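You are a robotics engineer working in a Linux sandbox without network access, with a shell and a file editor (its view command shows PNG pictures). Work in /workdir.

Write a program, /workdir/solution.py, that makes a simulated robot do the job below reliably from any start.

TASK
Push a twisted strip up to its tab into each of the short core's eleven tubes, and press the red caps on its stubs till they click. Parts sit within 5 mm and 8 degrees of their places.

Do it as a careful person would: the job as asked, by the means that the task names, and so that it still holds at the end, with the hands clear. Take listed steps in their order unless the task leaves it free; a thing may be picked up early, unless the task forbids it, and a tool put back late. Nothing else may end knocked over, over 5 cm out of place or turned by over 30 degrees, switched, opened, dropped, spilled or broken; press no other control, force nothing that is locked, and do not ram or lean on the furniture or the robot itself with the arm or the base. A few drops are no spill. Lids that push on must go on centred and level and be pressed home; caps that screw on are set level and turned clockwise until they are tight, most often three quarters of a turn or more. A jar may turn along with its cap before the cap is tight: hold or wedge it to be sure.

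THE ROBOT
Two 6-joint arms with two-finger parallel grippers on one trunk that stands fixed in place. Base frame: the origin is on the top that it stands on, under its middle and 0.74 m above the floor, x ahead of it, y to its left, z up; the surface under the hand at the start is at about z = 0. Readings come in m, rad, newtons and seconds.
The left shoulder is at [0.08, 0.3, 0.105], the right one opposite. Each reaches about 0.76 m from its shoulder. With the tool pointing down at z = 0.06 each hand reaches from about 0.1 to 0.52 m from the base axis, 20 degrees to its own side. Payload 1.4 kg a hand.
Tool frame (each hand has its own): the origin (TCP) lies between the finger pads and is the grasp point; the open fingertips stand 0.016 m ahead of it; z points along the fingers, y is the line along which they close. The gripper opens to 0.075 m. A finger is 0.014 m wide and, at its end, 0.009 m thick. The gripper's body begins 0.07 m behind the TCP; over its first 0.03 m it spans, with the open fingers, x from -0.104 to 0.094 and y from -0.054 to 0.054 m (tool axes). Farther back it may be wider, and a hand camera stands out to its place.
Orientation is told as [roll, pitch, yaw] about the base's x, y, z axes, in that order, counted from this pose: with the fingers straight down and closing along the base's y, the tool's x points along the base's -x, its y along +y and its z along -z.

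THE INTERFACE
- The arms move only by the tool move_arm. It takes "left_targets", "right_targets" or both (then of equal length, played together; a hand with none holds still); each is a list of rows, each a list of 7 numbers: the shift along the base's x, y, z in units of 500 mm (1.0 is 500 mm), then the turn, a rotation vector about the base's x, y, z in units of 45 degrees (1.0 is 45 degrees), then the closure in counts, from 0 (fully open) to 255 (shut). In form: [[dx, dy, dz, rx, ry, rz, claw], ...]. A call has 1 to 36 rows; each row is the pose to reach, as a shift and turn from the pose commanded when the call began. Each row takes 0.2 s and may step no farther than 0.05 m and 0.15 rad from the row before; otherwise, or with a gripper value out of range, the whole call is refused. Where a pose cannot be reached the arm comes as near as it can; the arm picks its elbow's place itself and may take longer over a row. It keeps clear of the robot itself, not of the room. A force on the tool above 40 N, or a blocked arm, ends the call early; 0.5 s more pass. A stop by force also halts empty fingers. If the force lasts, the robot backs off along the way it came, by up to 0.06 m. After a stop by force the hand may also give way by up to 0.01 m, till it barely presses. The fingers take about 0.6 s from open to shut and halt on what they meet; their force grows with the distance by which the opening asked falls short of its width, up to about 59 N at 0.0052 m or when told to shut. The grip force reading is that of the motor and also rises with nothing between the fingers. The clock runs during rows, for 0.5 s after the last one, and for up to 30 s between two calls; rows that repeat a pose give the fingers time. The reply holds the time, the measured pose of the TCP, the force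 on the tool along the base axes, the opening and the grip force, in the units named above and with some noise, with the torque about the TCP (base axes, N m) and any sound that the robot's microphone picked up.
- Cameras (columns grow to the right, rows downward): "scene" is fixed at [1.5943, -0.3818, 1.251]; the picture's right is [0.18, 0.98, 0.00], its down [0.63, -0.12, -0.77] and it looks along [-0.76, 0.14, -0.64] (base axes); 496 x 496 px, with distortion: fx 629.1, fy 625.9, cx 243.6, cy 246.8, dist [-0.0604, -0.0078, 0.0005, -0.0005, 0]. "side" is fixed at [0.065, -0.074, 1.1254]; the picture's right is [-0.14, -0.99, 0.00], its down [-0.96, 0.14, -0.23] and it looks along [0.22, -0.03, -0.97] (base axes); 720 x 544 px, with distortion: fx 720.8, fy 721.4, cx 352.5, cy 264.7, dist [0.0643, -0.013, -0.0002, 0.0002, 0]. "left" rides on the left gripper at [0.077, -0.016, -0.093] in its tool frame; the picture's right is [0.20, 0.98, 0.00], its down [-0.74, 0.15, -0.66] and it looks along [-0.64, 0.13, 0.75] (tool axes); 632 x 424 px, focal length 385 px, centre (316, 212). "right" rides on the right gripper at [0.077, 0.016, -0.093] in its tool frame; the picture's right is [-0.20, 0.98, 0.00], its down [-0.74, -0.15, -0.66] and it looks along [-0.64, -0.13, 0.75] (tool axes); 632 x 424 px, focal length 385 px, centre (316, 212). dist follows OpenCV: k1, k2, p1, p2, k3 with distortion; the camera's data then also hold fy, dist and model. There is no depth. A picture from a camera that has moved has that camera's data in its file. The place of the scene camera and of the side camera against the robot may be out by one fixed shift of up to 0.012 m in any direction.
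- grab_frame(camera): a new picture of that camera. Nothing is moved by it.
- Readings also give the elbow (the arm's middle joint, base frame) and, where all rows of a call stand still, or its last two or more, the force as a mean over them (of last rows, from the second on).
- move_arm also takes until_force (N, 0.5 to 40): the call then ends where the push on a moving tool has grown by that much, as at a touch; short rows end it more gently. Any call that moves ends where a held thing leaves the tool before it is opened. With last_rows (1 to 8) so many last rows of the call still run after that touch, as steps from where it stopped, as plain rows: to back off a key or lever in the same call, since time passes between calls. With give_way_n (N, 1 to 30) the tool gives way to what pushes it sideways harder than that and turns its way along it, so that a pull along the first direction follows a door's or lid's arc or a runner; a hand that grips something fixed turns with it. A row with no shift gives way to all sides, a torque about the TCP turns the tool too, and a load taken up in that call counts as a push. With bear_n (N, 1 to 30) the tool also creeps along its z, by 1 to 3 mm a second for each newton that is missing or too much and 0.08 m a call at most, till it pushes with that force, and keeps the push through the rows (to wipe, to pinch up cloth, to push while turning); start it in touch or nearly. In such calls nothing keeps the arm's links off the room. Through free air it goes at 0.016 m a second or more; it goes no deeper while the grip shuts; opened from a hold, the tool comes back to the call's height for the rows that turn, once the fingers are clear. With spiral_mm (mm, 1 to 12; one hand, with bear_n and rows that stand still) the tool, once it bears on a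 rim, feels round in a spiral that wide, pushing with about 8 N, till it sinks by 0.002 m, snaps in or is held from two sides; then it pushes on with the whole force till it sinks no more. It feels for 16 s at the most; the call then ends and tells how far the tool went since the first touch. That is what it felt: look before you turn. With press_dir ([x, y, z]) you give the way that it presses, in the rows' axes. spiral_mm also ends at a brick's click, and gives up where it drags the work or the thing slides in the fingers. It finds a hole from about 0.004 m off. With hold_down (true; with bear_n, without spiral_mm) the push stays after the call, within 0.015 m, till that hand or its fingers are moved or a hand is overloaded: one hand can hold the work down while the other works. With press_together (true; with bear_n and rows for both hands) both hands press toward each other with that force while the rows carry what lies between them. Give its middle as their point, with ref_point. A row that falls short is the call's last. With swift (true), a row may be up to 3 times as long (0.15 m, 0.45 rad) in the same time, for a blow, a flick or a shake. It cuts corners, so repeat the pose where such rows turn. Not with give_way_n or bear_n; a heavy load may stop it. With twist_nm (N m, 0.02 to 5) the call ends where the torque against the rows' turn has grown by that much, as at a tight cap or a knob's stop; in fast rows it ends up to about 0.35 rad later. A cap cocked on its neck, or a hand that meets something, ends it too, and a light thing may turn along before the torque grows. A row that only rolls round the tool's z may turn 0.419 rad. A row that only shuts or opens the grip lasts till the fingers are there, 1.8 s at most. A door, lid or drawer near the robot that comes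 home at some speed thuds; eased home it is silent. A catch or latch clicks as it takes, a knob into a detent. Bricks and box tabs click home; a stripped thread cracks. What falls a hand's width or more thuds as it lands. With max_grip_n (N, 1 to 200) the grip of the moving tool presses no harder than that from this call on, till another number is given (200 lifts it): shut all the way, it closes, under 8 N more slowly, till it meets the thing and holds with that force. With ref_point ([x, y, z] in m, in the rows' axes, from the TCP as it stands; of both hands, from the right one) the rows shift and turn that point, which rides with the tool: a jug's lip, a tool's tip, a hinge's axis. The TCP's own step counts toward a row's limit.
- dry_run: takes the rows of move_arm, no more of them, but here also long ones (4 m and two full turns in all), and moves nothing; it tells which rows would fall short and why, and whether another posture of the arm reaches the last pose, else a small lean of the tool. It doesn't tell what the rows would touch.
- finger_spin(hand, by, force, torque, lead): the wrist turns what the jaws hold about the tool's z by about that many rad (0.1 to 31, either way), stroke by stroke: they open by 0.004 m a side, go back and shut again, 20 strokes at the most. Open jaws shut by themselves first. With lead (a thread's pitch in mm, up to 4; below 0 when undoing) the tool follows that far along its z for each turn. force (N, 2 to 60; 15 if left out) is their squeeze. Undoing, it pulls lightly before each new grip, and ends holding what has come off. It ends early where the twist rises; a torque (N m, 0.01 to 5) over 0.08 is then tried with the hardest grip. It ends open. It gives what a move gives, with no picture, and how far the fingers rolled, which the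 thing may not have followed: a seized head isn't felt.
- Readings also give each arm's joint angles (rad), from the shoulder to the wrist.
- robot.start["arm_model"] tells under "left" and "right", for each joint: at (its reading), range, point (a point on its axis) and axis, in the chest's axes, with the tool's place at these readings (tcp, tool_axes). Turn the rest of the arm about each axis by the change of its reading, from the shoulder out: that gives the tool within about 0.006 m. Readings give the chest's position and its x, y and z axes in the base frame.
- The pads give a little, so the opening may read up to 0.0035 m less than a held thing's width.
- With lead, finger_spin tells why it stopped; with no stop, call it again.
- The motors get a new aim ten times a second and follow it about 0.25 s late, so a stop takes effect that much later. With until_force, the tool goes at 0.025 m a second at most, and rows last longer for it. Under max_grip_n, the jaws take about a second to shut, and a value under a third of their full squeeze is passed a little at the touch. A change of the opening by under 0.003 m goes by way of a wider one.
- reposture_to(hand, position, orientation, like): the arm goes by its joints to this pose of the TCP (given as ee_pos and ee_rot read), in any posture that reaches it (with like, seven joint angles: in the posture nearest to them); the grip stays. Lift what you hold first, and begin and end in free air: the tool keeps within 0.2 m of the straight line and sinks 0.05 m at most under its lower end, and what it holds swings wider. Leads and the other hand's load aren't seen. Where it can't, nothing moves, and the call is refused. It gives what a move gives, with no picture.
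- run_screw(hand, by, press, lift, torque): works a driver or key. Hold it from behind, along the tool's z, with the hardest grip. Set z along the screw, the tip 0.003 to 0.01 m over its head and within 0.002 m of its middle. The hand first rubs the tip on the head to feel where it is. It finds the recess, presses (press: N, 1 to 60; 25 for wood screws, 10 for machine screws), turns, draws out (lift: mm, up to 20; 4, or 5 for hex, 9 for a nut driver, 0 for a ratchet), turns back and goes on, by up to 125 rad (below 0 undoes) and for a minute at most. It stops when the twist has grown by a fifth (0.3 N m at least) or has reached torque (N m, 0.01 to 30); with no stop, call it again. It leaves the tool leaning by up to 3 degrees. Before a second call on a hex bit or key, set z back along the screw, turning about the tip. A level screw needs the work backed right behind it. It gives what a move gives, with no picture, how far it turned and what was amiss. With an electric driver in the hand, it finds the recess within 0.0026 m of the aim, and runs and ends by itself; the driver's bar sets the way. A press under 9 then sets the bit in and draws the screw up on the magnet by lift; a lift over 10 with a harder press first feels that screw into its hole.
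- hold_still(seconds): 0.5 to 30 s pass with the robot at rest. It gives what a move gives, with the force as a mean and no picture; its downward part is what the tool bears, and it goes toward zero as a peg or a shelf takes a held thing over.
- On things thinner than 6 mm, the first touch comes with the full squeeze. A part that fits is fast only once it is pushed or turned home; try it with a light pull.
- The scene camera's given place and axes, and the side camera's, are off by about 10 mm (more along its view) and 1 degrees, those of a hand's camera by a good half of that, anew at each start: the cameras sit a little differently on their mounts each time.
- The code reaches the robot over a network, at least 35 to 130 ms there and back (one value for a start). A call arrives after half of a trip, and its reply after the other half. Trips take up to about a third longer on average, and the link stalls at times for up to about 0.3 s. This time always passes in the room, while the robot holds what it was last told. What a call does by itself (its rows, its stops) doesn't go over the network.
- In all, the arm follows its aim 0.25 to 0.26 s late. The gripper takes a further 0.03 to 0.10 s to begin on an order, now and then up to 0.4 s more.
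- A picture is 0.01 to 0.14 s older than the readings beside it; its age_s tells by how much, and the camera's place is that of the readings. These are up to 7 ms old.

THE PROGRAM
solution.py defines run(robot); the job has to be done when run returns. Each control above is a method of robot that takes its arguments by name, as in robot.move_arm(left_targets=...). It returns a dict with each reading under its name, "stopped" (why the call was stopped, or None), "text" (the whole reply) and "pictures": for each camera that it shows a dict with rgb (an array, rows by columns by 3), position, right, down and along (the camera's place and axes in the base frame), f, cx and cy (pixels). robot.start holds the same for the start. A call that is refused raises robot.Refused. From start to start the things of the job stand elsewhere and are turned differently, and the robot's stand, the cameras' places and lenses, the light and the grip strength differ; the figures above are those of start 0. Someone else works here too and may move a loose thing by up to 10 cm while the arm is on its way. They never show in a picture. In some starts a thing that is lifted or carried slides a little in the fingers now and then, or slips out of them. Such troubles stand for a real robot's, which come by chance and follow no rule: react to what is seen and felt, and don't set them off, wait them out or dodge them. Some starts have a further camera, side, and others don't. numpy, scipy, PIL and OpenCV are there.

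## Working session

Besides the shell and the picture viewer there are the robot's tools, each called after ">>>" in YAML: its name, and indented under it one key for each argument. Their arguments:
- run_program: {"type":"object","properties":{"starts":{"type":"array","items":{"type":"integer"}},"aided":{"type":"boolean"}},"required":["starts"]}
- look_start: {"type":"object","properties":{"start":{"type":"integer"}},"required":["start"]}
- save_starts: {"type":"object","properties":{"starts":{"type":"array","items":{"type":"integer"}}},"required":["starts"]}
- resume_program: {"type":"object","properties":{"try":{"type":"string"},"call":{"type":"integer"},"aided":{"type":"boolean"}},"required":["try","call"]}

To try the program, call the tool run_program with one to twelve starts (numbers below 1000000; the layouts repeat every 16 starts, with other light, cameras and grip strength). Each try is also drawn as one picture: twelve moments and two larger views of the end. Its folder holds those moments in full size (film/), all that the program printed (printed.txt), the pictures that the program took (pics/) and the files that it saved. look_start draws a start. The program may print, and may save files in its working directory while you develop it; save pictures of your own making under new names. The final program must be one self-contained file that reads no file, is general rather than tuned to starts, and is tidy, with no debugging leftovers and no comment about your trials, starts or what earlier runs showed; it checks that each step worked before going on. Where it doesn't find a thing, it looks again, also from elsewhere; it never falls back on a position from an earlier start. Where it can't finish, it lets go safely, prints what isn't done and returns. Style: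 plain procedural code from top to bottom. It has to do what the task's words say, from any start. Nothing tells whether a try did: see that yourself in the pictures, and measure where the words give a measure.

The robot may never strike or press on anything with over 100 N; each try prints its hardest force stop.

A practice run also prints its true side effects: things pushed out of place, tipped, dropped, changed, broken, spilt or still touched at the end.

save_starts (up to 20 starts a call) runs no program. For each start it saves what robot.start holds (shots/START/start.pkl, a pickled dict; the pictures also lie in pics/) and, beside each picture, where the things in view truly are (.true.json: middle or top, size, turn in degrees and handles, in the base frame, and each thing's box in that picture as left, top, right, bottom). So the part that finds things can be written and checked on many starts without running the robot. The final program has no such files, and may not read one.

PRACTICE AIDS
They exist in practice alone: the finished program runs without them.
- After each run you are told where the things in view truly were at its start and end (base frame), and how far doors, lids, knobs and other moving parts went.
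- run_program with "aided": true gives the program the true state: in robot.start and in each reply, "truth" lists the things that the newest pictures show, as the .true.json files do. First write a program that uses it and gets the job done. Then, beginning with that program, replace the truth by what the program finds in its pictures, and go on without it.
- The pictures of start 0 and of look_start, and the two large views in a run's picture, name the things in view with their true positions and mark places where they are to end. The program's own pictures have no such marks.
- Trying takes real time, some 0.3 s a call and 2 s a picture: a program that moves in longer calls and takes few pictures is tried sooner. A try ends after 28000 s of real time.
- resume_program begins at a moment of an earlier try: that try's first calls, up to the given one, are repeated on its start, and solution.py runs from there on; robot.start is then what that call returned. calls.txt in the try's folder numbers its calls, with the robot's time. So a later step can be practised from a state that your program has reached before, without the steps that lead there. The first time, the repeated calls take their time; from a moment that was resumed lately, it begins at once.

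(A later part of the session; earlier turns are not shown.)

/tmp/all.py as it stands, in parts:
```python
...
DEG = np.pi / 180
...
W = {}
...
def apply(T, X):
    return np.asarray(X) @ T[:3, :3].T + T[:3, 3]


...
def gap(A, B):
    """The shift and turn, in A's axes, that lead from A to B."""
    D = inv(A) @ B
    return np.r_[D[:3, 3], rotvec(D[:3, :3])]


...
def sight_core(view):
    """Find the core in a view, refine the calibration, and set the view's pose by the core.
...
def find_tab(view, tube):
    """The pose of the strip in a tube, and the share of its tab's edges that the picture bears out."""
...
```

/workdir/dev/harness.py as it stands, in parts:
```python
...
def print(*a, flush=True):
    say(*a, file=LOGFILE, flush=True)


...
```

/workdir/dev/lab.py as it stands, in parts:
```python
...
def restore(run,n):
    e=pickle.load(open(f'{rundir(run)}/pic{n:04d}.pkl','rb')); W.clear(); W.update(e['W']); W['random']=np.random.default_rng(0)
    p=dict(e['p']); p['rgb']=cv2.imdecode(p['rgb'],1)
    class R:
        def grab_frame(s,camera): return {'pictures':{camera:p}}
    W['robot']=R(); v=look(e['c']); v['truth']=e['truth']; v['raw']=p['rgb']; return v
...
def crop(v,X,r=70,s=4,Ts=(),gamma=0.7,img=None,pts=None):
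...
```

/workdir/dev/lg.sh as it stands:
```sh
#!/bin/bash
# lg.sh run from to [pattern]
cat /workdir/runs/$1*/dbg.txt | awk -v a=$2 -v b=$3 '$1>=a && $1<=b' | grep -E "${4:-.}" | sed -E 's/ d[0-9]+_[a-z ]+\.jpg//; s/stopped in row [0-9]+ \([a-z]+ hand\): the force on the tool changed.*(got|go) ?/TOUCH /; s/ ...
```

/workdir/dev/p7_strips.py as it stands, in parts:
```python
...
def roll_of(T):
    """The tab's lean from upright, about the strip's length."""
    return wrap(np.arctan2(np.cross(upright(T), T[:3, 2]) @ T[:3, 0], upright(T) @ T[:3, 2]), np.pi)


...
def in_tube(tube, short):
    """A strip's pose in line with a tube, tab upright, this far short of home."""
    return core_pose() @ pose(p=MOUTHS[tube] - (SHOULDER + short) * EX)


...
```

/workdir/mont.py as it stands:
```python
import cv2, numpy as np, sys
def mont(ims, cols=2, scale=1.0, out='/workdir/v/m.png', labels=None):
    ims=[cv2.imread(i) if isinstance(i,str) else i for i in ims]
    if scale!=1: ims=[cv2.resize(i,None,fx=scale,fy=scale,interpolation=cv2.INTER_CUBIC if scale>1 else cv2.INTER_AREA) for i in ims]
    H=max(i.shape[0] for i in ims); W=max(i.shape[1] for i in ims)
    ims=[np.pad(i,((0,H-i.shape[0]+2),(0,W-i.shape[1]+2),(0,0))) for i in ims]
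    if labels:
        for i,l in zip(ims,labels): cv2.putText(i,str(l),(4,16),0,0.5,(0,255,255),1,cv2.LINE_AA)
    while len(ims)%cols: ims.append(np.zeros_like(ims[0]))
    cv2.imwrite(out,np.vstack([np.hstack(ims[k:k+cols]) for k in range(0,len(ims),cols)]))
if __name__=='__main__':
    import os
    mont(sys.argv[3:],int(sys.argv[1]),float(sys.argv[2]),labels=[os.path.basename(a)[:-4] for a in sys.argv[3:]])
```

>>> run_program:
  starts: [48,49,34,35,54,39,40,42,59,61,53,44]
  aided: true

```text
start 48: the program ran to its end; ended at 995 s after 596 calls; force stops 0; side effects: none; picture: runs/035_start48/film.png
truly, at the start (base frame, m): tabbed strip middle [0.434, 0.103, 0.024], turned 20.0 degrees; tabbed strip middle [0.198, 0.213, 0.009], turned 90.0 degrees; tabbed strip middle [0.321, 0.34, 0.009], turned 169.0 degrees; tabbed strip middle [0.306, -0.035, 0.009], turned -60.0 degrees; tabbed strip middle [0.158, 0.006, 0.009], turned 35.0 degrees; tabbed strip middle [0.264, 0.254, 0.017], turned 81.0 degrees; tabbed strip middle [0.381, -0.324, 0.03], turned 10.0 degrees; tabbed strip middle [0.349, -0.541, 0.01], turned -138.0 degrees; tabbed strip middle [0.359, -0.39, 0.03], turned 0.0 degrees; tabbed strip middle [0.359, -0.423, 0.03], turned 0.0 degrees; tabbed strip middle [0.212, -0.332, 0.01], turned 53.0 degrees; red dust cap middle [0.166, -0.22, 0.01], turned 118.0 degrees; red dust cap middle [0.166, -0.064, 0.01], turned 99.0 degrees; leaflet middle [0.633, -0.108, 0.133], turned -90.0 degrees
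truly, at the end (base frame, m): tabbed strip middle [0.409, 0.007, 0.043], turned 0.0 degrees; tabbed strip middle [0.409, -0.049, 0.043], turned 1.0 degrees; tabbed strip middle [0.409, -0.021, 0.043], turned 0.0 degrees; tabbed strip middle [0.409, -0.134, 0.043], turned 0.0 degrees; tabbed strip middle [0.409, -0.105, 0.043], turned 1.0 degrees; tabbed strip middle [0.409, -0.077, 0.043], turned 0.0 degrees; tabbed strip middle [0.407, 0.035, 0.043], turned 0.0 degrees; tabbed strip middle [0.406, -0.245, 0.043], turned 0.0 degrees; tabbed strip middle [0.409, -0.189, 0.043], turned 1.0 degrees; tabbed strip middle [0.409, -0.216, 0.043], turned 0.0 degrees; tabbed strip middle [0.409, -0.161, 0.043], turned 0.0 degrees; red dust cap middle [0.415, -0.24, 0.081], turned 133.0 degrees; red dust cap middle [0.415, 0.03, 0.081], turned 88.0 degrees

start 49: the program ran to its end; ended at 1108 s after 723 calls; force stops 0; side effects: none; picture: runs/035_start49/film.png
truly, at the start (base frame, m): tabbed strip middle [0.324, 0.162, 0.029], turned 119.0 degrees; tabbed strip middle [0.276, 0.272, 0.024], turned 25.0 degrees; tabbed strip middle [0.332, 0.363, 0.009], turned 12.0 degrees; tabbed strip middle [0.345, -0.107, 0.009], turned -84.0 degrees; tabbed strip middle [0.238, 0.045, 0.009], turned 20.0 degrees; tabbed strip middle [0.22, -0.066, 0.01], turned 12.0 degrees; tabbed strip middle [0.211, -0.21, 0.01], turned 141.0 degrees; tabbed strip middle [0.359, -0.357, 0.03], turned 0.0 degrees; tabbed strip middle [0.359, -0.39, 0.03], turned 0.0 degrees; tabbed strip middle [0.363, -0.518, 0.011], turned 113.0 degrees; tabbed strip middle [0.205, -0.342, 0.01], turned 42.0 degrees; red dust cap middle [0.448, 0.174, 0.01], turned -25.0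 degrees; red dust cap middle [0.234, -0.117, 0.01], turned 1.0 degrees; leaflet middle [0.633, -0.081, 0.133], turned -91.0 degrees
truly, at the end (base frame, m): tabbed strip middle [0.184, 0.253, 0.01], turned 61.0 degrees; tabbed strip middle [0.409, -0.105, 0.042], turned 1.0 degrees; tabbed strip middle [0.19, -0.196, 0.01], turned -60.0 degrees; tabbed strip middle [0.223, -0.038, 0.009], turned 20.0 degrees; tabbed strip middle [0.238, 0.045, 0.009], turned 20.0 degrees; tabbed strip middle [0.408, -0.161, 0.042], turned 0.0 degrees; tabbed strip middle [0.409, -0.218, 0.043], turned 0.0 degrees; tabbed strip middle [0.409, -0.189, 0.043], turned 1.0 degrees; tabbed strip middle [0.409, -0.245, 0.043], turned 0.0 degrees; tabbed strip middle [0.403, -0.133, 0.042], turned 0.0 degrees; tabbed strip middle [0.213, -0.344, 0.01], turned -91.0 degrees; red dust cap middle [0.448, 0.174, 0.01], turned -25.0 degrees; red dust cap middle [0.234, -0.117, 0.01], turned 1.0 degrees; leaflet middle [0.633, -0.081, 0.133], turned -91.0 degrees

start 34: the program ran to its end; ended at 1131 s after 683 calls; force stops 0; side effects: none; picture: runs/035_start34/film.png
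truly, at the start (base frame, m): tabbed strip middle [0.407, 0.327, 0.03], turned -4.0 degrees; tabbed strip middle [0.366, 0.401, 0.009], turned 165.0 degrees; tabbed strip middle [0.265, -0.053, 0.009], turned -147.0 degrees; tabbed strip middle [0.359, 0.228, 0.03], turned 0.0 degrees; tabbed strip middle [0.221, 0.14, 0.009], turned 99.0 degrees; tabbed strip middle [0.359, 0.162, 0.03], turned 0.0 degrees; tabbed strip middle [0.359, -0.274, 0.03], turned 0.0 degrees; tabbed strip middle [0.359, -0.307, 0.03], turned 0.0 degrees; tabbed strip middle [0.405, -0.493, 0.009], turned 54.0 degrees; tabbed strip middle [0.215, -0.236, 0.009], turned -116.0 degrees; tabbed strip middle [0.302, -0.177, 0.01], turned 101.0 degrees; red dust cap middle [0.197, 0.104, 0.01], turned -86.0 degrees; red dust cap middle [0.281, -0.212, 0.01], turned 73.0 degrees; leaflet middle [0.635, -0.072, 0.133], turned -91.0 degrees
truly, at the end (base frame, m): tabbed strip middle [0.409, -0.055, 0.043], turned 1.0 degrees; tabbed strip middle [0.409, 0.057, 0.043], turned 0.0 degrees; tabbed strip middle [0.409, -0.027, 0.043], turned 0.0 degrees; tabbed strip middle [0.409, 0.029, 0.043], turned 0.0 degrees; tabbed strip middle [0.409, -0.111, 0.043], turned 1.0 degrees; tabbed strip middle [0.409, -0.084, 0.043], turned 0.0 degrees; tabbed strip middle [0.407, -0.167, 0.043], turned 0.0 degrees; tabbed strip middle [0.408, -0.14, 0.043], turned 0.0 degrees; tabbed strip middle [0.409, -0.195, 0.043], turned 0.0 degrees; tabbed strip middle [0.409, 0.085, 0.043], turned 0.0 degrees; tabbed strip middle [0.409, 0.001, 0.043], turned 1.0 degrees; red dust cap middle [0.415, 0.08, 0.081], turned -55.0 degrees; red dust cap middle [0.415, -0.19, 0.081], turned 57.0 degrees

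start 35: the program ran to its end; ended at 1295 s after 814 calls; force stops 0; side effects: none; picture: runs/035_start35/film.png
truly, at the start (base frame, m): tabbed strip middle [0.282, 0.034, 0.009], turned 175.0 degrees; tabbed strip middle [0.257, 0.003, 0.009], turned -18.0 degrees; tabbed strip middle [0.285, 0.257, 0.027], turned -24.0 degrees; tabbed strip middle [0.344, 0.415, 0.009], turned -33.0 degrees; tabbed strip middle [0.191, 0.168, 0.009], turned -149.0 degrees; tabbed strip middle [0.359, 0.162, 0.03], turned 0.0 degrees; tabbed strip middle [0.359, -0.274, 0.03], turned 0.0 degrees; tabbed strip middle [0.207, -0.321, 0.013], turned 146.0 degrees; tabbed strip middle [0.221, -0.136, 0.01], turned -63.0 degrees; tabbed strip middle [0.322, -0.163, 0.009], turned 91.0 degrees; tabbed strip middle [0.325, -0.483, 0.01], turned -9.0 degrees; red dust cap middle [0.339, -0.087, 0.01], turned -2.0 degrees; red dust cap middle [0.293, -0.222, 0.01], turned 101.0 degrees; leaflet middle [0.632, -0.05, 0.133], turned -89.0 degrees
truly, at the end (base frame, m): tabbed strip middle [0.409, -0.055, 0.043], turned 1.0 degrees; tabbed strip middle [0.409, -0.111, 0.043], turned 1.0 degrees; tabbed strip middle [0.409, 0.086, 0.043], turned 0.0 degrees; tabbed strip middle [0.409, -0.083, 0.043], turned 0.0 degrees; tabbed strip middle [0.409, 0.029, 0.043], turned 1.0 degrees; tabbed strip middle [0.409, 0.0, 0.043], turned 0.0 degrees; tabbed strip middle [0.409, -0.167, 0.043], turned 0.0 degrees; tabbed strip middle [0.409, -0.027, 0.043], turned -1.0 degrees; tabbed strip middle [0.409, -0.139, 0.043], turned 1.0 degrees; tabbed strip middle [0.409, 0.057, 0.043], turned 0.0 degrees; tabbed strip middle [0.409, -0.195, 0.043], turned 0.0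 degrees; red dust cap middle [0.415, -0.19, 0.081], turned 152.0 degrees; red dust cap middle [0.415, 0.08, 0.081], turned 106.0 degrees

start 54: the program ran to its end; ended at 1640 s after 955 calls; force stops 0; side effects: none; picture: runs/035_start54/film.png
truly, at the start (base frame, m): tabbed strip middle [0.37, 0.295, 0.013], turned -104.0 degrees; tabbed strip middle [0.359, 0.194, 0.03], turned 0.0 degrees; tabbed strip middle [0.303, 0.316, 0.009], turned 117.0 degrees; tabbed strip middle [0.359, 0.128, 0.03], turned 0.0 degrees; tabbed strip middle [0.231, 0.015, 0.009], turned -46.0 degrees; tabbed strip middle [0.323, 0.024, 0.015], turned 85.0 degrees; tabbed strip middle [0.289, -0.105, 0.009], turned 178.0 degrees; tabbed strip middle [0.359, -0.407, 0.03], turned 0.0 degrees; tabbed strip middle [0.293, -0.598, 0.009], turned -146.0 degrees; tabbed strip middle [0.359, -0.473, 0.03], turned 0.0 degrees; tabbed strip middle [0.275, -0.283, 0.01], turned -129.0 degrees; red dust cap middle [0.198, -0.155, 0.01], turned -161.0 degrees; red dust cap middle [0.228, -0.416, 0.01], turned -140.0 degrees; leaflet middle [0.627, -0.171, 0.133], turned -92.0 degrees
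truly, at the end (base frame, m): tabbed strip middle [0.409, -0.155, 0.043], turned 1.0 degrees; tabbed strip middle [0.409, -0.099, 0.043], turned 0.0 degrees; tabbed strip middle [0.409, -0.127, 0.043], turned 0.0 degrees; tabbed strip middle [0.409, -0.015, 0.043], turned 1.0 degrees; tabbed strip middle [0.409, -0.294, 0.043], turned 0.0 degrees; tabbed strip middle [0.409, -0.183, 0.043], turned 0.0 degrees; tabbed strip middle [0.409, -0.211, 0.043], turned -1.0 degrees; tabbed strip middle [0.409, -0.267, 0.043], turned 0.0 degrees; tabbed strip middle [0.409, -0.043, 0.043], turned 0.0 degrees; tabbed strip middle [0.409, -0.071, 0.043], turned 1.0 degrees; tabbed strip middle [0.408, -0.238, 0.043], turned 0.0 degrees; red dust cap middle [0.415, -0.02, 0.081], turned -174.0 degrees; red dust cap middle [0.415, -0.29, 0.081], turned -139.0 degrees; leaflet middle [0.627, -0.171, 0.133], turned -92.0 degrees

start 39: the program ran to its end; ended at 846 s after 374 calls; force stops 0; side effects: none; picture: runs/035_start39/film.png
truly, at the start (base frame, m): tabbed strip middle [0.194, 0.126, 0.009], turned 91.0 degrees; tabbed strip middle [0.325, 0.272, 0.012], turned -51.0 degrees; tabbed strip middle [0.359, 0.161, 0.03], turned 0.0 degrees; tabbed strip middle [0.347, 0.008, 0.015], turned 89.0 degrees; tabbed strip middle [0.255, -0.155, 0.009], turned -155.0 degrees; tabbed strip middle [0.238, -0.017, 0.009], turned 97.0 degrees; tabbed strip middle [0.191, -0.378, 0.009], turned -3.0 degrees; tabbed strip middle [0.359, -0.407, 0.03], turned 0.0 degrees; tabbed strip middle [0.253, -0.255, 0.01], turned 3.0 degrees; tabbed strip middle [0.359, -0.473, 0.03], turned 0.0 degrees; tabbed strip middle [0.405, -0.565, 0.009], turned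 46.0 degrees; red dust cap middle [0.133, -0.098, 0.01], turned 2.0 degrees; red dust cap middle [0.289, -0.303, 0.01], turned 29.0 degrees; leaflet middle [0.635, -0.147, 0.133], turned -90.0 degrees
truly, at the end (base frame, m): tabbed strip middle [0.238, -0.071, 0.009], turned 65.0 degrees; tabbed strip middle [0.325, 0.272, 0.012], turned -51.0 degrees; tabbed strip middle [0.359, 0.161, 0.03], turned 0.0 degrees; tabbed strip middle [0.27, -0.268, 0.021], turned 4.0 degrees; tabbed strip middle [0.403, -0.267, 0.043], turned 1.0 degrees; tabbed strip middle [0.262, -0.263, 0.009], turned 35.0 degrees; tabbed strip middle [0.173, -0.414, 0.009], turned -108.0 degrees; tabbed strip middle [0.273, -0.283, 0.009], turned 18.0 degrees; tabbed strip middle [0.259, -0.229, 0.009], turned 42.0 degrees; tabbed strip middle [0.409, -0.296, 0.043], turned 0.0 degrees; tabbed strip middle [0.159, 0.017, 0.01], turned 102.0 degrees; red dust cap middle [0.133, -0.098, 0.01], turned 2.0 degrees; red dust cap middle [0.29, -0.305, 0.01], turned 28.0 degrees; leaflet middle [0.635, -0.147, 0.133], turned -90.0 degrees

start 40: the program ran to its end; ended at 1405 s after 760 calls; force stops 0; side effects: none; picture: runs/035_start40/film.png
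truly, at the start (base frame, m): tabbed strip middle [0.279, 0.099, 0.015], turned -100.0 degrees; tabbed strip middle [0.309, 0.244, 0.03], turned 0.0 degrees; tabbed strip middle [0.309, 0.211, 0.03], turned 0.0 degrees; tabbed strip middle [0.127, 0.029, 0.009], turned 95.0 degrees; tabbed strip middle [0.259, -0.065, 0.009], turned -117.0 degrees; tabbed strip middle [0.304, 0.323, 0.009], turned 169.0 degrees; tabbed strip middle [0.198, -0.434, 0.01], turned -90.0 degrees; tabbed strip middle [0.226, -0.226, 0.01], turned 32.0 degrees; tabbed strip middle [0.309, -0.39, 0.03], turned 0.0 degrees; tabbed strip middle [0.309, -0.423, 0.03], turned 0.0 degrees; tabbed strip middle [0.344, -0.528, 0.01], turned -178.0 degrees; red dust cap middle [0.171, 0.199, 0.01], turned -179.0 degrees; red dust cap middle [0.24, -0.053, 0.01], turned -10.0 degrees; leaflet middle [0.576, -0.121, 0.133], turned -92.0 degrees
truly, at the end (base frame, m): tabbed strip middle [0.359, -0.132, 0.043], turned 0.0 degrees; tabbed strip middle [0.359, -0.077, 0.043], turned -1.0 degrees; tabbed strip middle [0.359, -0.105, 0.043], turned 0.0 degrees; tabbed strip middle [0.359, -0.19, 0.043], turned 0.0 degrees; tabbed strip middle [0.359, 0.007, 0.043], turned 0.0 degrees; tabbed strip middle [0.359, -0.021, 0.043], turned 1.0 degrees; tabbed strip middle [0.359, -0.245, 0.043], turned 0.0 degrees; tabbed strip middle [0.359, 0.035, 0.043], turned 0.0 degrees; tabbed strip middle [0.359, -0.049, 0.043], turned 0.0 degrees; tabbed strip middle [0.359, -0.218, 0.043], turned 0.0 degrees; tabbed strip middle [0.359, -0.161, 0.043], turned 1.0 degrees; red dust cap middle [0.365, 0.03, 0.081], turned 151.0 degrees; red dust cap middle [0.365, -0.24, 0.081], turned -148.0 degrees; leaflet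 middle [0.576, -0.121, 0.133], turned -92.0 degrees

start 42: the program ran to its end; ended at 1630 s after 920 calls; force stops 0; side effects: none; picture: runs/035_start42/film.png
truly, at the start (base frame, m): tabbed strip middle [0.206, 0.36, 0.009], turned -103.0 degrees; tabbed strip middle [0.353, 0.342, 0.009], turned -1.0 degrees; tabbed strip middle [0.162, 0.148, 0.009], turned 86.0 degrees; tabbed strip middle [0.365, 0.214, 0.026], turned 178.0 degrees; tabbed strip middle [0.309, 0.145, 0.03], turned 0.0 degrees; tabbed strip middle [0.309, 0.112, 0.03], turned 0.0 degrees; tabbed strip middle [0.145, -0.037, 0.009], turned 152.0 degrees; tabbed strip middle [0.204, -0.111, 0.009], turned 167.0 degrees; tabbed strip middle [0.267, -0.031, 0.01], turned 104.0 degrees; tabbed strip middle [0.236, -0.237, 0.01], turned 44.0 degrees; tabbed strip middle [0.303, -0.541, 0.01], turned -163.0 degrees; red dust cap middle [0.158, -0.08, 0.01], turned 65.0 degrees; red dust cap middle [0.251, -0.158, 0.01], turned 162.0 degrees; leaflet middle [0.586, -0.112, 0.133], turned -90.0 degrees
truly, at the end (base frame, m): tabbed strip middle [0.356, -0.048, 0.043], turned 0.0 degrees; tabbed strip middle [0.359, -0.132, 0.043], turned 0.0 degrees; tabbed strip middle [0.359, -0.217, 0.043], turned 0.0 degrees; tabbed strip middle [0.359, -0.02, 0.043], turned 0.0 degrees; tabbed strip middle [0.359, -0.188, 0.043], turned 0.0 degrees; tabbed strip middle [0.359, -0.077, 0.043], turned 1.0 degrees; tabbed strip middle [0.359, -0.161, 0.043], turned 0.0 degrees; tabbed strip middle [0.359, -0.105, 0.043], turned 0.0 degrees; tabbed strip middle [0.359, -0.244, 0.043], turned -1.0 degrees; tabbed strip middle [0.359, 0.034, 0.043], turned 0.0 degrees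; tabbed strip middle [0.359, 0.007, 0.043], turned 0.0 degrees; red dust cap middle [0.365, -0.24, 0.081], turned 35.0 degrees; red dust cap middle [0.365, 0.03, 0.081], turned 146.0 degrees; leaflet middle [0.586, -0.112, 0.133], turned -90.0 degrees

start 59: the program ran to its end; ended at 538 s after 217 calls; force stops 0; side effects: none; picture: runs/035_start59/film.png
truly, at the start (base frame, m): tabbed strip middle [0.359, 0.227, 0.03], turned 0.0 degrees; tabbed strip middle [0.359, 0.194, 0.03], turned 0.0 degrees; tabbed strip middle [0.285, 0.324, 0.009], turned 33.0 degrees; tabbed strip middle [0.302, -0.111, 0.009], turned 81.0 degrees; tabbed strip middle [0.359, 0.095, 0.03], turned 0.0 degrees; tabbed strip middle [0.249, 0.08, 0.009], turned -88.0 degrees; tabbed strip middle [0.359, -0.374, 0.03], turned 0.0 degrees; tabbed strip middle [0.244, -0.174, 0.009], turned -125.0 degrees; tabbed strip middle [0.359, -0.44, 0.03], turned 0.0 degrees; tabbed strip middle [0.296, -0.608, 0.009], turned 147.0 degrees; tabbed strip middle [0.216, -0.419, 0.01], turned -114.0 degrees; red dust cap middle [0.254, -0.057, 0.01], turned -163.0 degrees; red dust cap middle [0.277, -0.258, 0.01], turned -137.0 degrees; leaflet middle [0.634, -0.073, 0.133], turned -90.0 degrees
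truly, at the end (base frame, m): tabbed strip middle [0.359, 0.227, 0.03], turned 0.0 degrees; tabbed strip middle [0.359, 0.194, 0.03], turned 0.0 degrees; tabbed strip middle [0.285, 0.324, 0.009], turned 33.0 degrees; tabbed strip middle [0.27, -0.246, 0.009], turned -1.0 degrees; tabbed strip middle [0.359, 0.095, 0.03], turned 0.0 degrees; tabbed strip middle [0.249, 0.08, 0.009], turned -88.0 degrees; tabbed strip middle [0.409, -0.295, 0.043], turned 0.0 degrees; tabbed strip middle [0.244, -0.174, 0.009], turned -125.0 degrees; tabbed strip middle [0.269, -0.286, 0.009], turned 2.0 degrees; tabbed strip middle [0.159, -0.003, 0.01], turned 95.0 degrees; tabbed strip middle [0.269, -0.265, 0.009], turned -1.0 degrees; red dust cap middle [0.254, -0.057, 0.01], turned -163.0 degrees; red dust cap middle [0.248, -0.228, 0.01], turned -141.0 degrees

start 61: the program ran to its end; ended at 1651 s after 903 calls; force stops 0; side effects: none; picture: runs/035_start61/film.png
truly, at the start (base frame, m): tabbed strip middle [0.355, 0.282, 0.009], turned -1.0 degrees; tabbed strip middle [0.368, 0.306, 0.009], turned 173.0 degrees; tabbed strip middle [0.359, 0.161, 0.03], turned 0.0 degrees; tabbed strip middle [0.194, 0.002, 0.009], turned -6.0 degrees; tabbed strip middle [0.359, 0.095, 0.03], turned 0.0 degrees; tabbed strip middle [0.359, 0.062, 0.03], turned 0.0 degrees; tabbed strip middle [0.242, -0.391, 0.009], turned -90.0 degrees; tabbed strip middle [0.228, -0.137, 0.009], turned 130.0 degrees; tabbed strip middle [0.268, -0.292, 0.009], turned -161.0 degrees; tabbed strip middle [0.359, -0.415, 0.018], turned -94.0 degrees; tabbed strip middle [0.393, -0.585, 0.01], turned -164.0 degrees; red dust cap middle [0.179, 0.03, 0.01], turned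 28.0 degrees; red dust cap middle [0.332, -0.141, 0.01], turned -130.0 degrees; leaflet middle [0.627, -0.177, 0.133], turned -92.0 degrees
truly, at the end (base frame, m): tabbed strip middle [0.409, -0.07, 0.043], turned 0.0 degrees; tabbed strip middle [0.407, -0.183, 0.043], turned 1.0 degrees; tabbed strip middle [0.408, -0.211, 0.043], turned 1.0 degrees; tabbed strip middle [0.409, -0.099, 0.043], turned 1.0 degrees; tabbed strip middle [0.409, -0.127, 0.043], turned 1.0 degrees; tabbed strip middle [0.409, -0.155, 0.043], turned 1.0 degrees; tabbed strip middle [0.409, -0.015, 0.043], turned 1.0 degrees; tabbed strip middle [0.409, -0.296, 0.043], turned 0.0 degrees; tabbed strip middle [0.409, -0.267, 0.043], turned -1.0 degrees; tabbed strip middle [0.409, -0.043, 0.043], turned 1.0 degrees; tabbed strip middle [0.409, -0.239, 0.043], turned 1.0 degrees; red dust cap middle [0.415, -0.02, 0.081], turned 56.0 degrees; red dust cap middle [0.415, -0.29, 0.081], turned -158.0 degrees; leaflet middle [0.627, -0.177, 0.133], turned -92.0 degrees

start 53: the program ran to its end; ended at 1596 s after 853 calls; force stops 2, the hardest at 48 N; side effects: none; picture: runs/035_start53/film.png
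truly, at the start (base frame, m): tabbed strip middle [0.309, 0.477, 0.03], turned 0.0 degrees; tabbed strip middle [0.182, 0.242, 0.009], turned -100.0 degrees; tabbed strip middle [0.309, 0.411, 0.03], turned 0.0 degrees; tabbed strip middle [0.186, 0.412, 0.009], turned 90.0 degrees; tabbed strip middle [0.228, 0.544, 0.009], turned 6.0 degrees; tabbed strip middle [0.292, 0.054, 0.009], turned -95.0 degrees; tabbed strip middle [0.162, 0.034, 0.009], turned -32.0 degrees; tabbed strip middle [0.173, -0.091, 0.01], turned -160.0 degrees; tabbed strip middle [0.201, -0.136, 0.019], turned -13.0 degrees; tabbed strip middle [0.307, -0.347, 0.01], turned 45.0 degrees; tabbed strip middle [0.309, -0.256, 0.03], turned 0.0 degrees; red dust cap middle [0.167, 0.055, 0.01], turned 141.0 degrees; red dust cap middle [0.287, 0.182, 0.01], turned -26.0 degrees; leaflet middle [0.579, 0.076, 0.133], turned -91.0 degrees
truly, at the end (base frame, m): tabbed strip middle [0.359, 0.208, 0.043], turned -1.0 degrees; tabbed strip middle [0.359, -0.017, 0.043], turned 0.0 degrees; tabbed strip middle [0.359, 0.151, 0.043], turned -1.0 degrees; tabbed strip middle [0.359, 0.011, 0.043], turned -2.0 degrees; tabbed strip middle [0.359, 0.235, 0.043], turned 0.0 degrees; tabbed strip middle [0.358, 0.18, 0.043], turned 0.0 degrees; tabbed strip middle [0.359, 0.095, 0.043], turned -1.0 degrees; tabbed strip middle [0.359, 0.039, 0.043], turned -1.0 degrees; tabbed strip middle [0.077, -0.293, 0.009], turned -131.0 degrees; tabbed strip middle [0.358, 0.067, 0.043], turned 0.0 degrees; tabbed strip middle [0.359, 0.123, 0.043], turned 0.0 degrees; red dust cap middle [0.211, 0.115, 0.01], turned 138.0 degrees; red dust cap middle [0.222, 0.135, 0.01], turned -41.0 degrees; leaflet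 middle [0.579, 0.076, 0.133], turned -91.0 degrees

start 44: the program ran to its end; ended at 1126 s after 673 calls; force stops 0; side effects: none; picture: runs/035_start44/film.png
truly, at the start (base frame, m): tabbed strip middle [0.256, 0.46, 0.01], turned 176.0 degrees; tabbed strip middle [0.212, 0.327, 0.009], turned 141.0 degrees; tabbed strip middle [0.455, 0.41, 0.009], turned 78.0 degrees; tabbed strip middle [0.239, 0.185, 0.019], turned -177.0 degrees; tabbed strip middle [0.279, -0.046, 0.009], turned -125.0 degrees; tabbed strip middle [0.346, 0.36, 0.018], turned 104.0 degrees; tabbed strip middle [0.368, -0.41, 0.009], turned 131.0 degrees; tabbed strip middle [0.359, -0.207, 0.03], turned 0.0 degrees; tabbed strip middle [0.359, -0.24, 0.03], turned 0.0 degrees; tabbed strip middle [0.359, -0.273, 0.03], turned 0.0 degrees; tabbed strip middle [0.207, -0.31, 0.009], turned -76.0 degrees; red dust cap middle [0.277, 0.184, 0.01], turned 73.0 degrees; red dust cap middle [0.278, 0.121, 0.01], turned -177.0 degrees; leaflet middle [0.632, 0.07, 0.133], turned -91.0 degrees
truly, at the end (base frame, m): tabbed strip middle [0.409, -0.067, 0.043], turned 0.0 degrees; tabbed strip middle [0.409, -0.039, 0.043], turned 0.0 degrees; tabbed strip middle [0.409, -0.011, 0.043], turned -1.0 degrees; tabbed strip middle [0.409, 0.158, 0.043], turned -1.0 degrees; tabbed strip middle [0.409, 0.185, 0.043], turned -1.0 degrees; tabbed strip middle [0.409, 0.129, 0.043], turned -1.0 degrees; tabbed strip middle [0.409, -0.095, 0.043], turned 0.0 degrees; tabbed strip middle [0.408, 0.073, 0.043], turned 0.0 degrees; tabbed strip middle [0.408, 0.101, 0.043], turned 0.0 degrees; tabbed strip middle [0.407, 0.045, 0.043], turned 1.0 degrees; tabbed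 strip middle [0.409, 0.017, 0.043], turned -1.0 degrees; red dust cap middle [0.415, 0.18, 0.081], turned 88.0 degrees; red dust cap middle [0.415, -0.09, 0.081], turned 158.0 degrees
```

```bash
cd /workdir/dev; for d in /workdir/runs/035_*; do echo "$(basename $d) chose $(grep -c ' chose ' $d/dbg.txt) giveup $(grep -c ' give up ' $d/dbg.txt) seat $(grep -c 'tab held' $d/dbg.txt) $(grep -E 'Not done|exit|broke off|Error' $d/dbg.txt | cut -c1-80 | head -3 | tr '\n' ' ')"; done
```

```text
035_start34 chose 20 giveup 0 seat 21 
035_start35 chose 23 giveup 0 seat 20 
035_start39 chose 14 giveup 5 seat 5 exit 
035_start40 chose 23 giveup 2 seat 23 
035_start42 chose 26 giveup 3 seat 30 
035_start44 chose 20 giveup 0 seat 19 
035_start48 chose 17 giveup 0 seat 14 
035_start49 chose 16 giveup 5 seat 12 exit 
035_start53 chose 29 giveup 1 seat 22 Not done: tube 11 from the left has no strip. Not done: the left stub has no cap. Not done: the right stub has no cap. 
035_start54 chose 29 giveup 4 seat 29 
035_start59 chose 6 giveup 5 seat 1 exit 
035_start61 chose 33 giveup 2 seat 25 exit 
```

```bash
cd /workdir/dev; W=150 ./lg.sh 035_start59 80 217 "chose|plan|grip|off|enter|give|>>|wide| in |lean|roll" | cut -c1-130 | head -50; for s in 39 49 54 42 40 61; do echo == $s; W=150 ./lg.sh 035_start$s 0 9999 "chose|plan|grip|off|enter|give|>>|wide| in |lean|roll" | grep -B1 "give up" | grep -v "^--" | cut -c1-110; done
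```

```text
81 chose 10 right [0.366,-0.37,0.03] 0.9211 -1.814 False 
83 plan -0.001076 (-0.063, 0, 5, 1, 0.003, 0.014, -1) False 
89 roll -24 
93 grip True 0.7282 1 [0.4,-0.1,1.6,-0.3,1.3,0.1] [-0.113,0.258,0.142]
93 off 139.6 0.9278 2.404 
98 grip True 0.5795 1 [-0.64,-0.084,0.169,-0.495,0.505,-0.027] [-0.157,0.258,0.142]
98 enter True 96.13 0.08853 1.103 [-0.8, 0.2, -0.6] 
99 in 30.22 29.54 0.0008 [0.4, -0.3, 0.0] 
100 lean 13.19 [6.0,0.1,-0.2,0.1,1.6,-0.5] 0.0008 [0.1, -0.1, -0.2] 
102 in 16.41 19.54 0.0007 [-1.7, -1.0, -2.0] 
118 chose 9 right [0.304,-0.105,0.009] 80.96 45.32 False 
121 plan -0.0001822 (-0.063, 8, 15, 1, 0.003, 0.029, 39) False 
128 roll -33 
130 give up True [0.208,-0.259,0.052] 
146 chose 9 right [0.222,-0.418,0.011] -113.4 -4.25 False 
148 plan -0.0008343 (-0.063, 0, 15, 1, 0.001, 0.015, -1) False 
154 roll -33 
156 give up True [0.208,-0.257,0.055] 
174 chose 9 right [0.305,-0.605,0.01] 146.9 56.89 True 
176 plan 0.0003348 (-0.063, 24, 5, -1, 0.001, 0.027, 33) True 
185   >> right OOR: row 3 (row 3: the arm would meet the robot's body; short by 0.007 m and 0.0 rad)
185 give up True [0.175,-0.386,0.046] 
189   >> right OOR: row 1 (row 1: the arm would meet the robot's body; short by 0.007 m and 0.0 rad)
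199 chose 9 right [0.17,-0.447,0.012] -93.33 -0.5802 False 
201 plan 0.0004359 (-0.063, 0, 15, 1, 0.005, 0.014, -1) False 
207 roll -33 
209 give up True [0.209,-0.259,0.052] 
== 39
92 roll -33 
95 give up True [0.202,-0.26,0.056] 
121 roll -33 
123 give up True [0.204,-0.261,0.051] 
139 roll -33 
141 give up True [0.203,-0.259,0.057] 
319 roll -33 
321 give up True [0.206,-0.259,0.055] 
360 roll -33 
362 give up True [0.208,-0.259,0.057] 
== 49
450 enter True 118.4 5.829 11.28 [-10.0, 2.3, 2.0] 
451 give up True [0.227,-0.103,0.063] 
512 enter True 133.3 2.72 9.669 [0.3, 0.0, -0.6] 
513 give up True [0.209,-0.101,0.052] 
562 enter True 125.1 4.18 8.907 [0.0, 1.0, -0.2] 
563 give up True [0.209,-0.102,0.054] 
636 enter True 124.8 7.178 5.085 [0.4, 1.3, 0.8] 
637 give up True [0.207,-0.103,0.06] 
711 enter True 126.8 11.66 9.935 [-1.8, 2.5, -0.2] 
712 give up True [0.214,-0.096,0.056] 
== 54
90 roll -33 
92 give up True [0.189,-0.287,0.054] 
187 roll -33 
189 give up True [0.188,-0.261,0.049] 
204 roll -33 
206 give up True [0.188,-0.261,0.053] 
249 enter False 95.36 0.341 0.3003 [-1.3, -1.2, -1.3] 
250 give up True [0.193,-0.258,0.056] 
== 42
70 roll -24 
72 give up True [0.143,-0.243,0.052] 
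344 roll 0 
347 give up True [0.145,-0.135,0.058] 
419 roll 0 
422 give up True [0.146,-0.106,0.058] 
== 40
308 roll 0 
310 give up True [0.155,-0.109,0.057] 
418   >> TOUCH 
418 give up True [0.149,0.009,0.037] 
== 61
69   >> right OOR: row 3 (row 3: the arm would meet the robot's body; short by 0.005 m and 0.0 rad)
69 give up True [0.117,-0.431,0.04] 
101 roll -33 
103 give up True [0.209,-0.289,0.055] 
```

```bash
cd /workdir/dev; W=150 ./lg.sh 035_start49 385 455 "chose|plan|grip|off|enter|give|>>|wide| in |lean|roll|tab " | cut -c1-130 | head -40; grep -E "^(34[3-8]|41[89]|42[0-3])[ :.]" /workdir/runs/035_start42/calls.txt | cut -c1-120
```

```text
387 chose 5 left [0.325,0.368,0.011] 12.17 45.27 False 
389 plan -0.001537 (-0.063, 24, 15, 1, 0.001, 0.023, 23) False 
398 roll 0 
402 grip True 0.7597 1 [2.3,-0.3,-4.7,0.8,0.1,0.7] [-0.078,-0.185,0.205]
402 off 136.6 1.982 2.728 
407   >> TOUCH 
408 grip True 0.7956 1 [-0.5,-0.3,-0.3,-0.3,-6.5,0.2] [-0.082,-0.192,0.203]
408 enter True 131.7 8.914 6.407 [1.0, -0.5, 0.0] 
410 grip True 0.7939 1 [1.6,0.1,0.6,-0.7,-6.3,0.7] [-0.083,-0.192,0.202]
410 off 131.1 8.422 6.963 
415 grip True 0.7838 1 [0.9,0.3,0.4,0.5,-6.6,0.7] [-0.079,-0.186,0.204]
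415 off 135.2 2.409 2.004 
418 grip True 0.8086 1 [-2.6,-0.6,0.6,-0.8,-2.2,-0.1] [-0.103,-0.19,0.198]
418 enter True 111.7 8.062 5.338 [-6.7, 4.0, 3.5] 
420 grip True 0.8352 1 [1.8,0.0,1.1,-1.3,0.5,0.5] [-0.102,-0.189,0.198]
420 off 112.6 5.702 6.063 
425 grip True 0.7592 1 [-1.6,-0.5,-0.5,0.6,0.3,-0.9] [-0.074,-0.182,0.204]
425 off 140 2.092 5.272 
430 grip True 0.8034 1 [-1.5,-0.6,-1.0,-0.5,0.1,-1.2] [-0.08,-0.184,0.203]
430 off 134.8 0.4222 1.49 
433 grip True 0.7332 1 [-2.5,-0.7,0.7,-1.2,-0.3,-0.6] [-0.096,-0.188,0.203]
433 enter True 118.4 6.496 6.495 [-8.4, 0.5, 0.4] 
435 grip True 0.7288 1 [-0.6,-0.5,0.6,-2.2,-0.1,-0.0] [-0.095,-0.188,0.205]
435 off 119.1 2.731 5.541 
440 grip True 0.7241 1 [1.1,0.4,0.5,-0.8,2.3,0.4] [-0.082,-0.187,0.204]
440 off 132.5 2.359 4.952 
444 grip True 0.7666 1 [0.3,0.4,0.1,-0.0,3.6,0.2] [-0.079,-0.185,0.204]
444 off 135.5 0.04219 3.606 
450 grip True 0.7683 1 [-4.2,-0.8,0.4,-1.4,2.2,-0.9] [-0.096,-0.186,0.205]
450 enter True 118.4 5.829 11.28 [-10.0, 2.3, 2.0] 
451 give up True [0.227,-0.103,0.063] 
343 658.2 s move_arm
344 660.0 s move_arm
345 662.1 s move_arm
346 666.0 s move_arm
347 667.2 s move_arm
348 673.2 s move_arm
418 790.4 s move_arm
419 792.2 s move_arm
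420 794.5 s move_arm
421 797.8 s move_arm
422 799.0 s move_arm
423 805.9 s move_arm
```

```bash
cd /workdir/dev; ls /workdir/runs/035_start49/ | grep -E "^d0(40[0-9]|41[0-9]|43[0-9]|38[0-9]|37[0-9])" ; W=150 ./lg.sh 035_start49 300 387 "chose|tab |enter|give|>>" | cut -c1-130 | tail -16
```

```text
d0371_scan.jpg
d0389_close.jpg
d0402_grip.jpg
d0408_grip.jpg
d0410_grip.jpg
d0415_grip.jpg
d0418_grip.jpg
d0430_grip.jpg
d0433_grip.jpg
d0435_grip.jpg
304   >> TOUCH 
320 enter True 95.75 1.728 0.8243 [-0.9, 1.5, -0.3] 
330 tab held True 0.0006 [4.3,1.2,2.3,-0.6,0.6,0.2] 
335 tab True 0.6208 [-17.7,1.1,-1.2,-45.3,0.0,0.1] [(0.409, 0.043, 180)]
337 tab True 0.5059 [-19.0,0.8,-1.6,-54.5,-0.0,-0.0] [(0.409, 0.043, 180)]
345 tab held False 0.0001 [0.763,0.719,0.161,-0.314,0.114,-0.002] 
349 tab True 0.5577 [-19.3,0.9,-1.5,-44.2,0.0,-0.0] [(0.409, 0.043, 180)]
351 tab True 0.4232 [-18.9,1.3,-1.4,-52.7,0.0,0.0] [(0.409, 0.043, 180)]
357 tab held False 0 [-0.65,0.193,0.736,0.01,-0.013,-0.086] 
361 tab True 0.6583 [-19.4,1.4,-1.4,-34.3,-0.0,-0.0] [(0.409, 0.043, 180)]
363 tab True 0.4739 [-18.9,0.7,-1.5,-54.3,-0.0,-0.0] [(0.409, 0.043, 180)]
369 chose 5 left [0.346,-0.102,0.01] -82.98 45.71 False 
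387 chose 5 left [0.325,0.368,0.011] 12.17 45.27 False 
```

```bash
cd /workdir/runs/035_start49; ls | grep -E "^d03[2-6]" | tr '\n' ' '; cd /workdir/dev; cat > /tmp/t.py <<'EOF'
import sys; sys.path.insert(0,'/workdir/dev')
from lab import *
ims=[]
for n in (335,337,349,361):
    v=restore('035_start49',n); sight_core(v); T,share=find_tab(v,5)
    best=sorted(W['dbg'],key=lambda b:-b[0])
    print(n,share,[(round(float(b[0])),round(gap(in_tube(5,0),b[1])[0]*1000),round(roll_of(b[1])/DEG)) for b in best[:2]],[(round(float(b[0])),round(gap(in_tube(5,0),b[1])[0]*1000),round(roll_of(b[1])/DEG)) for b in best if abs(roll_of(b[1]))<0.1][:2])
    ims.append(crop(v,apply(in_tube(5,0),(-0.06,0,0)),r=75,s=3,Ts=[(T,measure_tab)]))
cv2.imwrite('/workdir/v/m.png',np.vstack([np.hstack(ims[:2]),np.hstack(ims[2:])]))
EOF
python /tmp/t.py
```

```text
d0320_grip.jpg d0335_tab.jpg d0337_tab.jpg d0339_hanging.jpg d0349_tab.jpg d0351_tab.jpg d0353_hanging.jpg d0361_tab.jpg d0363_tab.jpg d0365_hanging.jpg 335 0.62084174 [(140, -18, -45), (140, -20, -36)] [(122, 0, 0), (116, 0, -3)]
337 0.50588876 [(137, -19, -57), (136, -19, -54)] [(118, 0, 0), (114, 0, -3)]
349 0.55768716 [(149, -20, -45), (148, -20, -48)] [(123, -1, 0), (118, 0, -3)]
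361 0.65829307 [(147, -20, -36), (147, -20, -33)] [(123, 0, 0), (121, -1, -3)]
```

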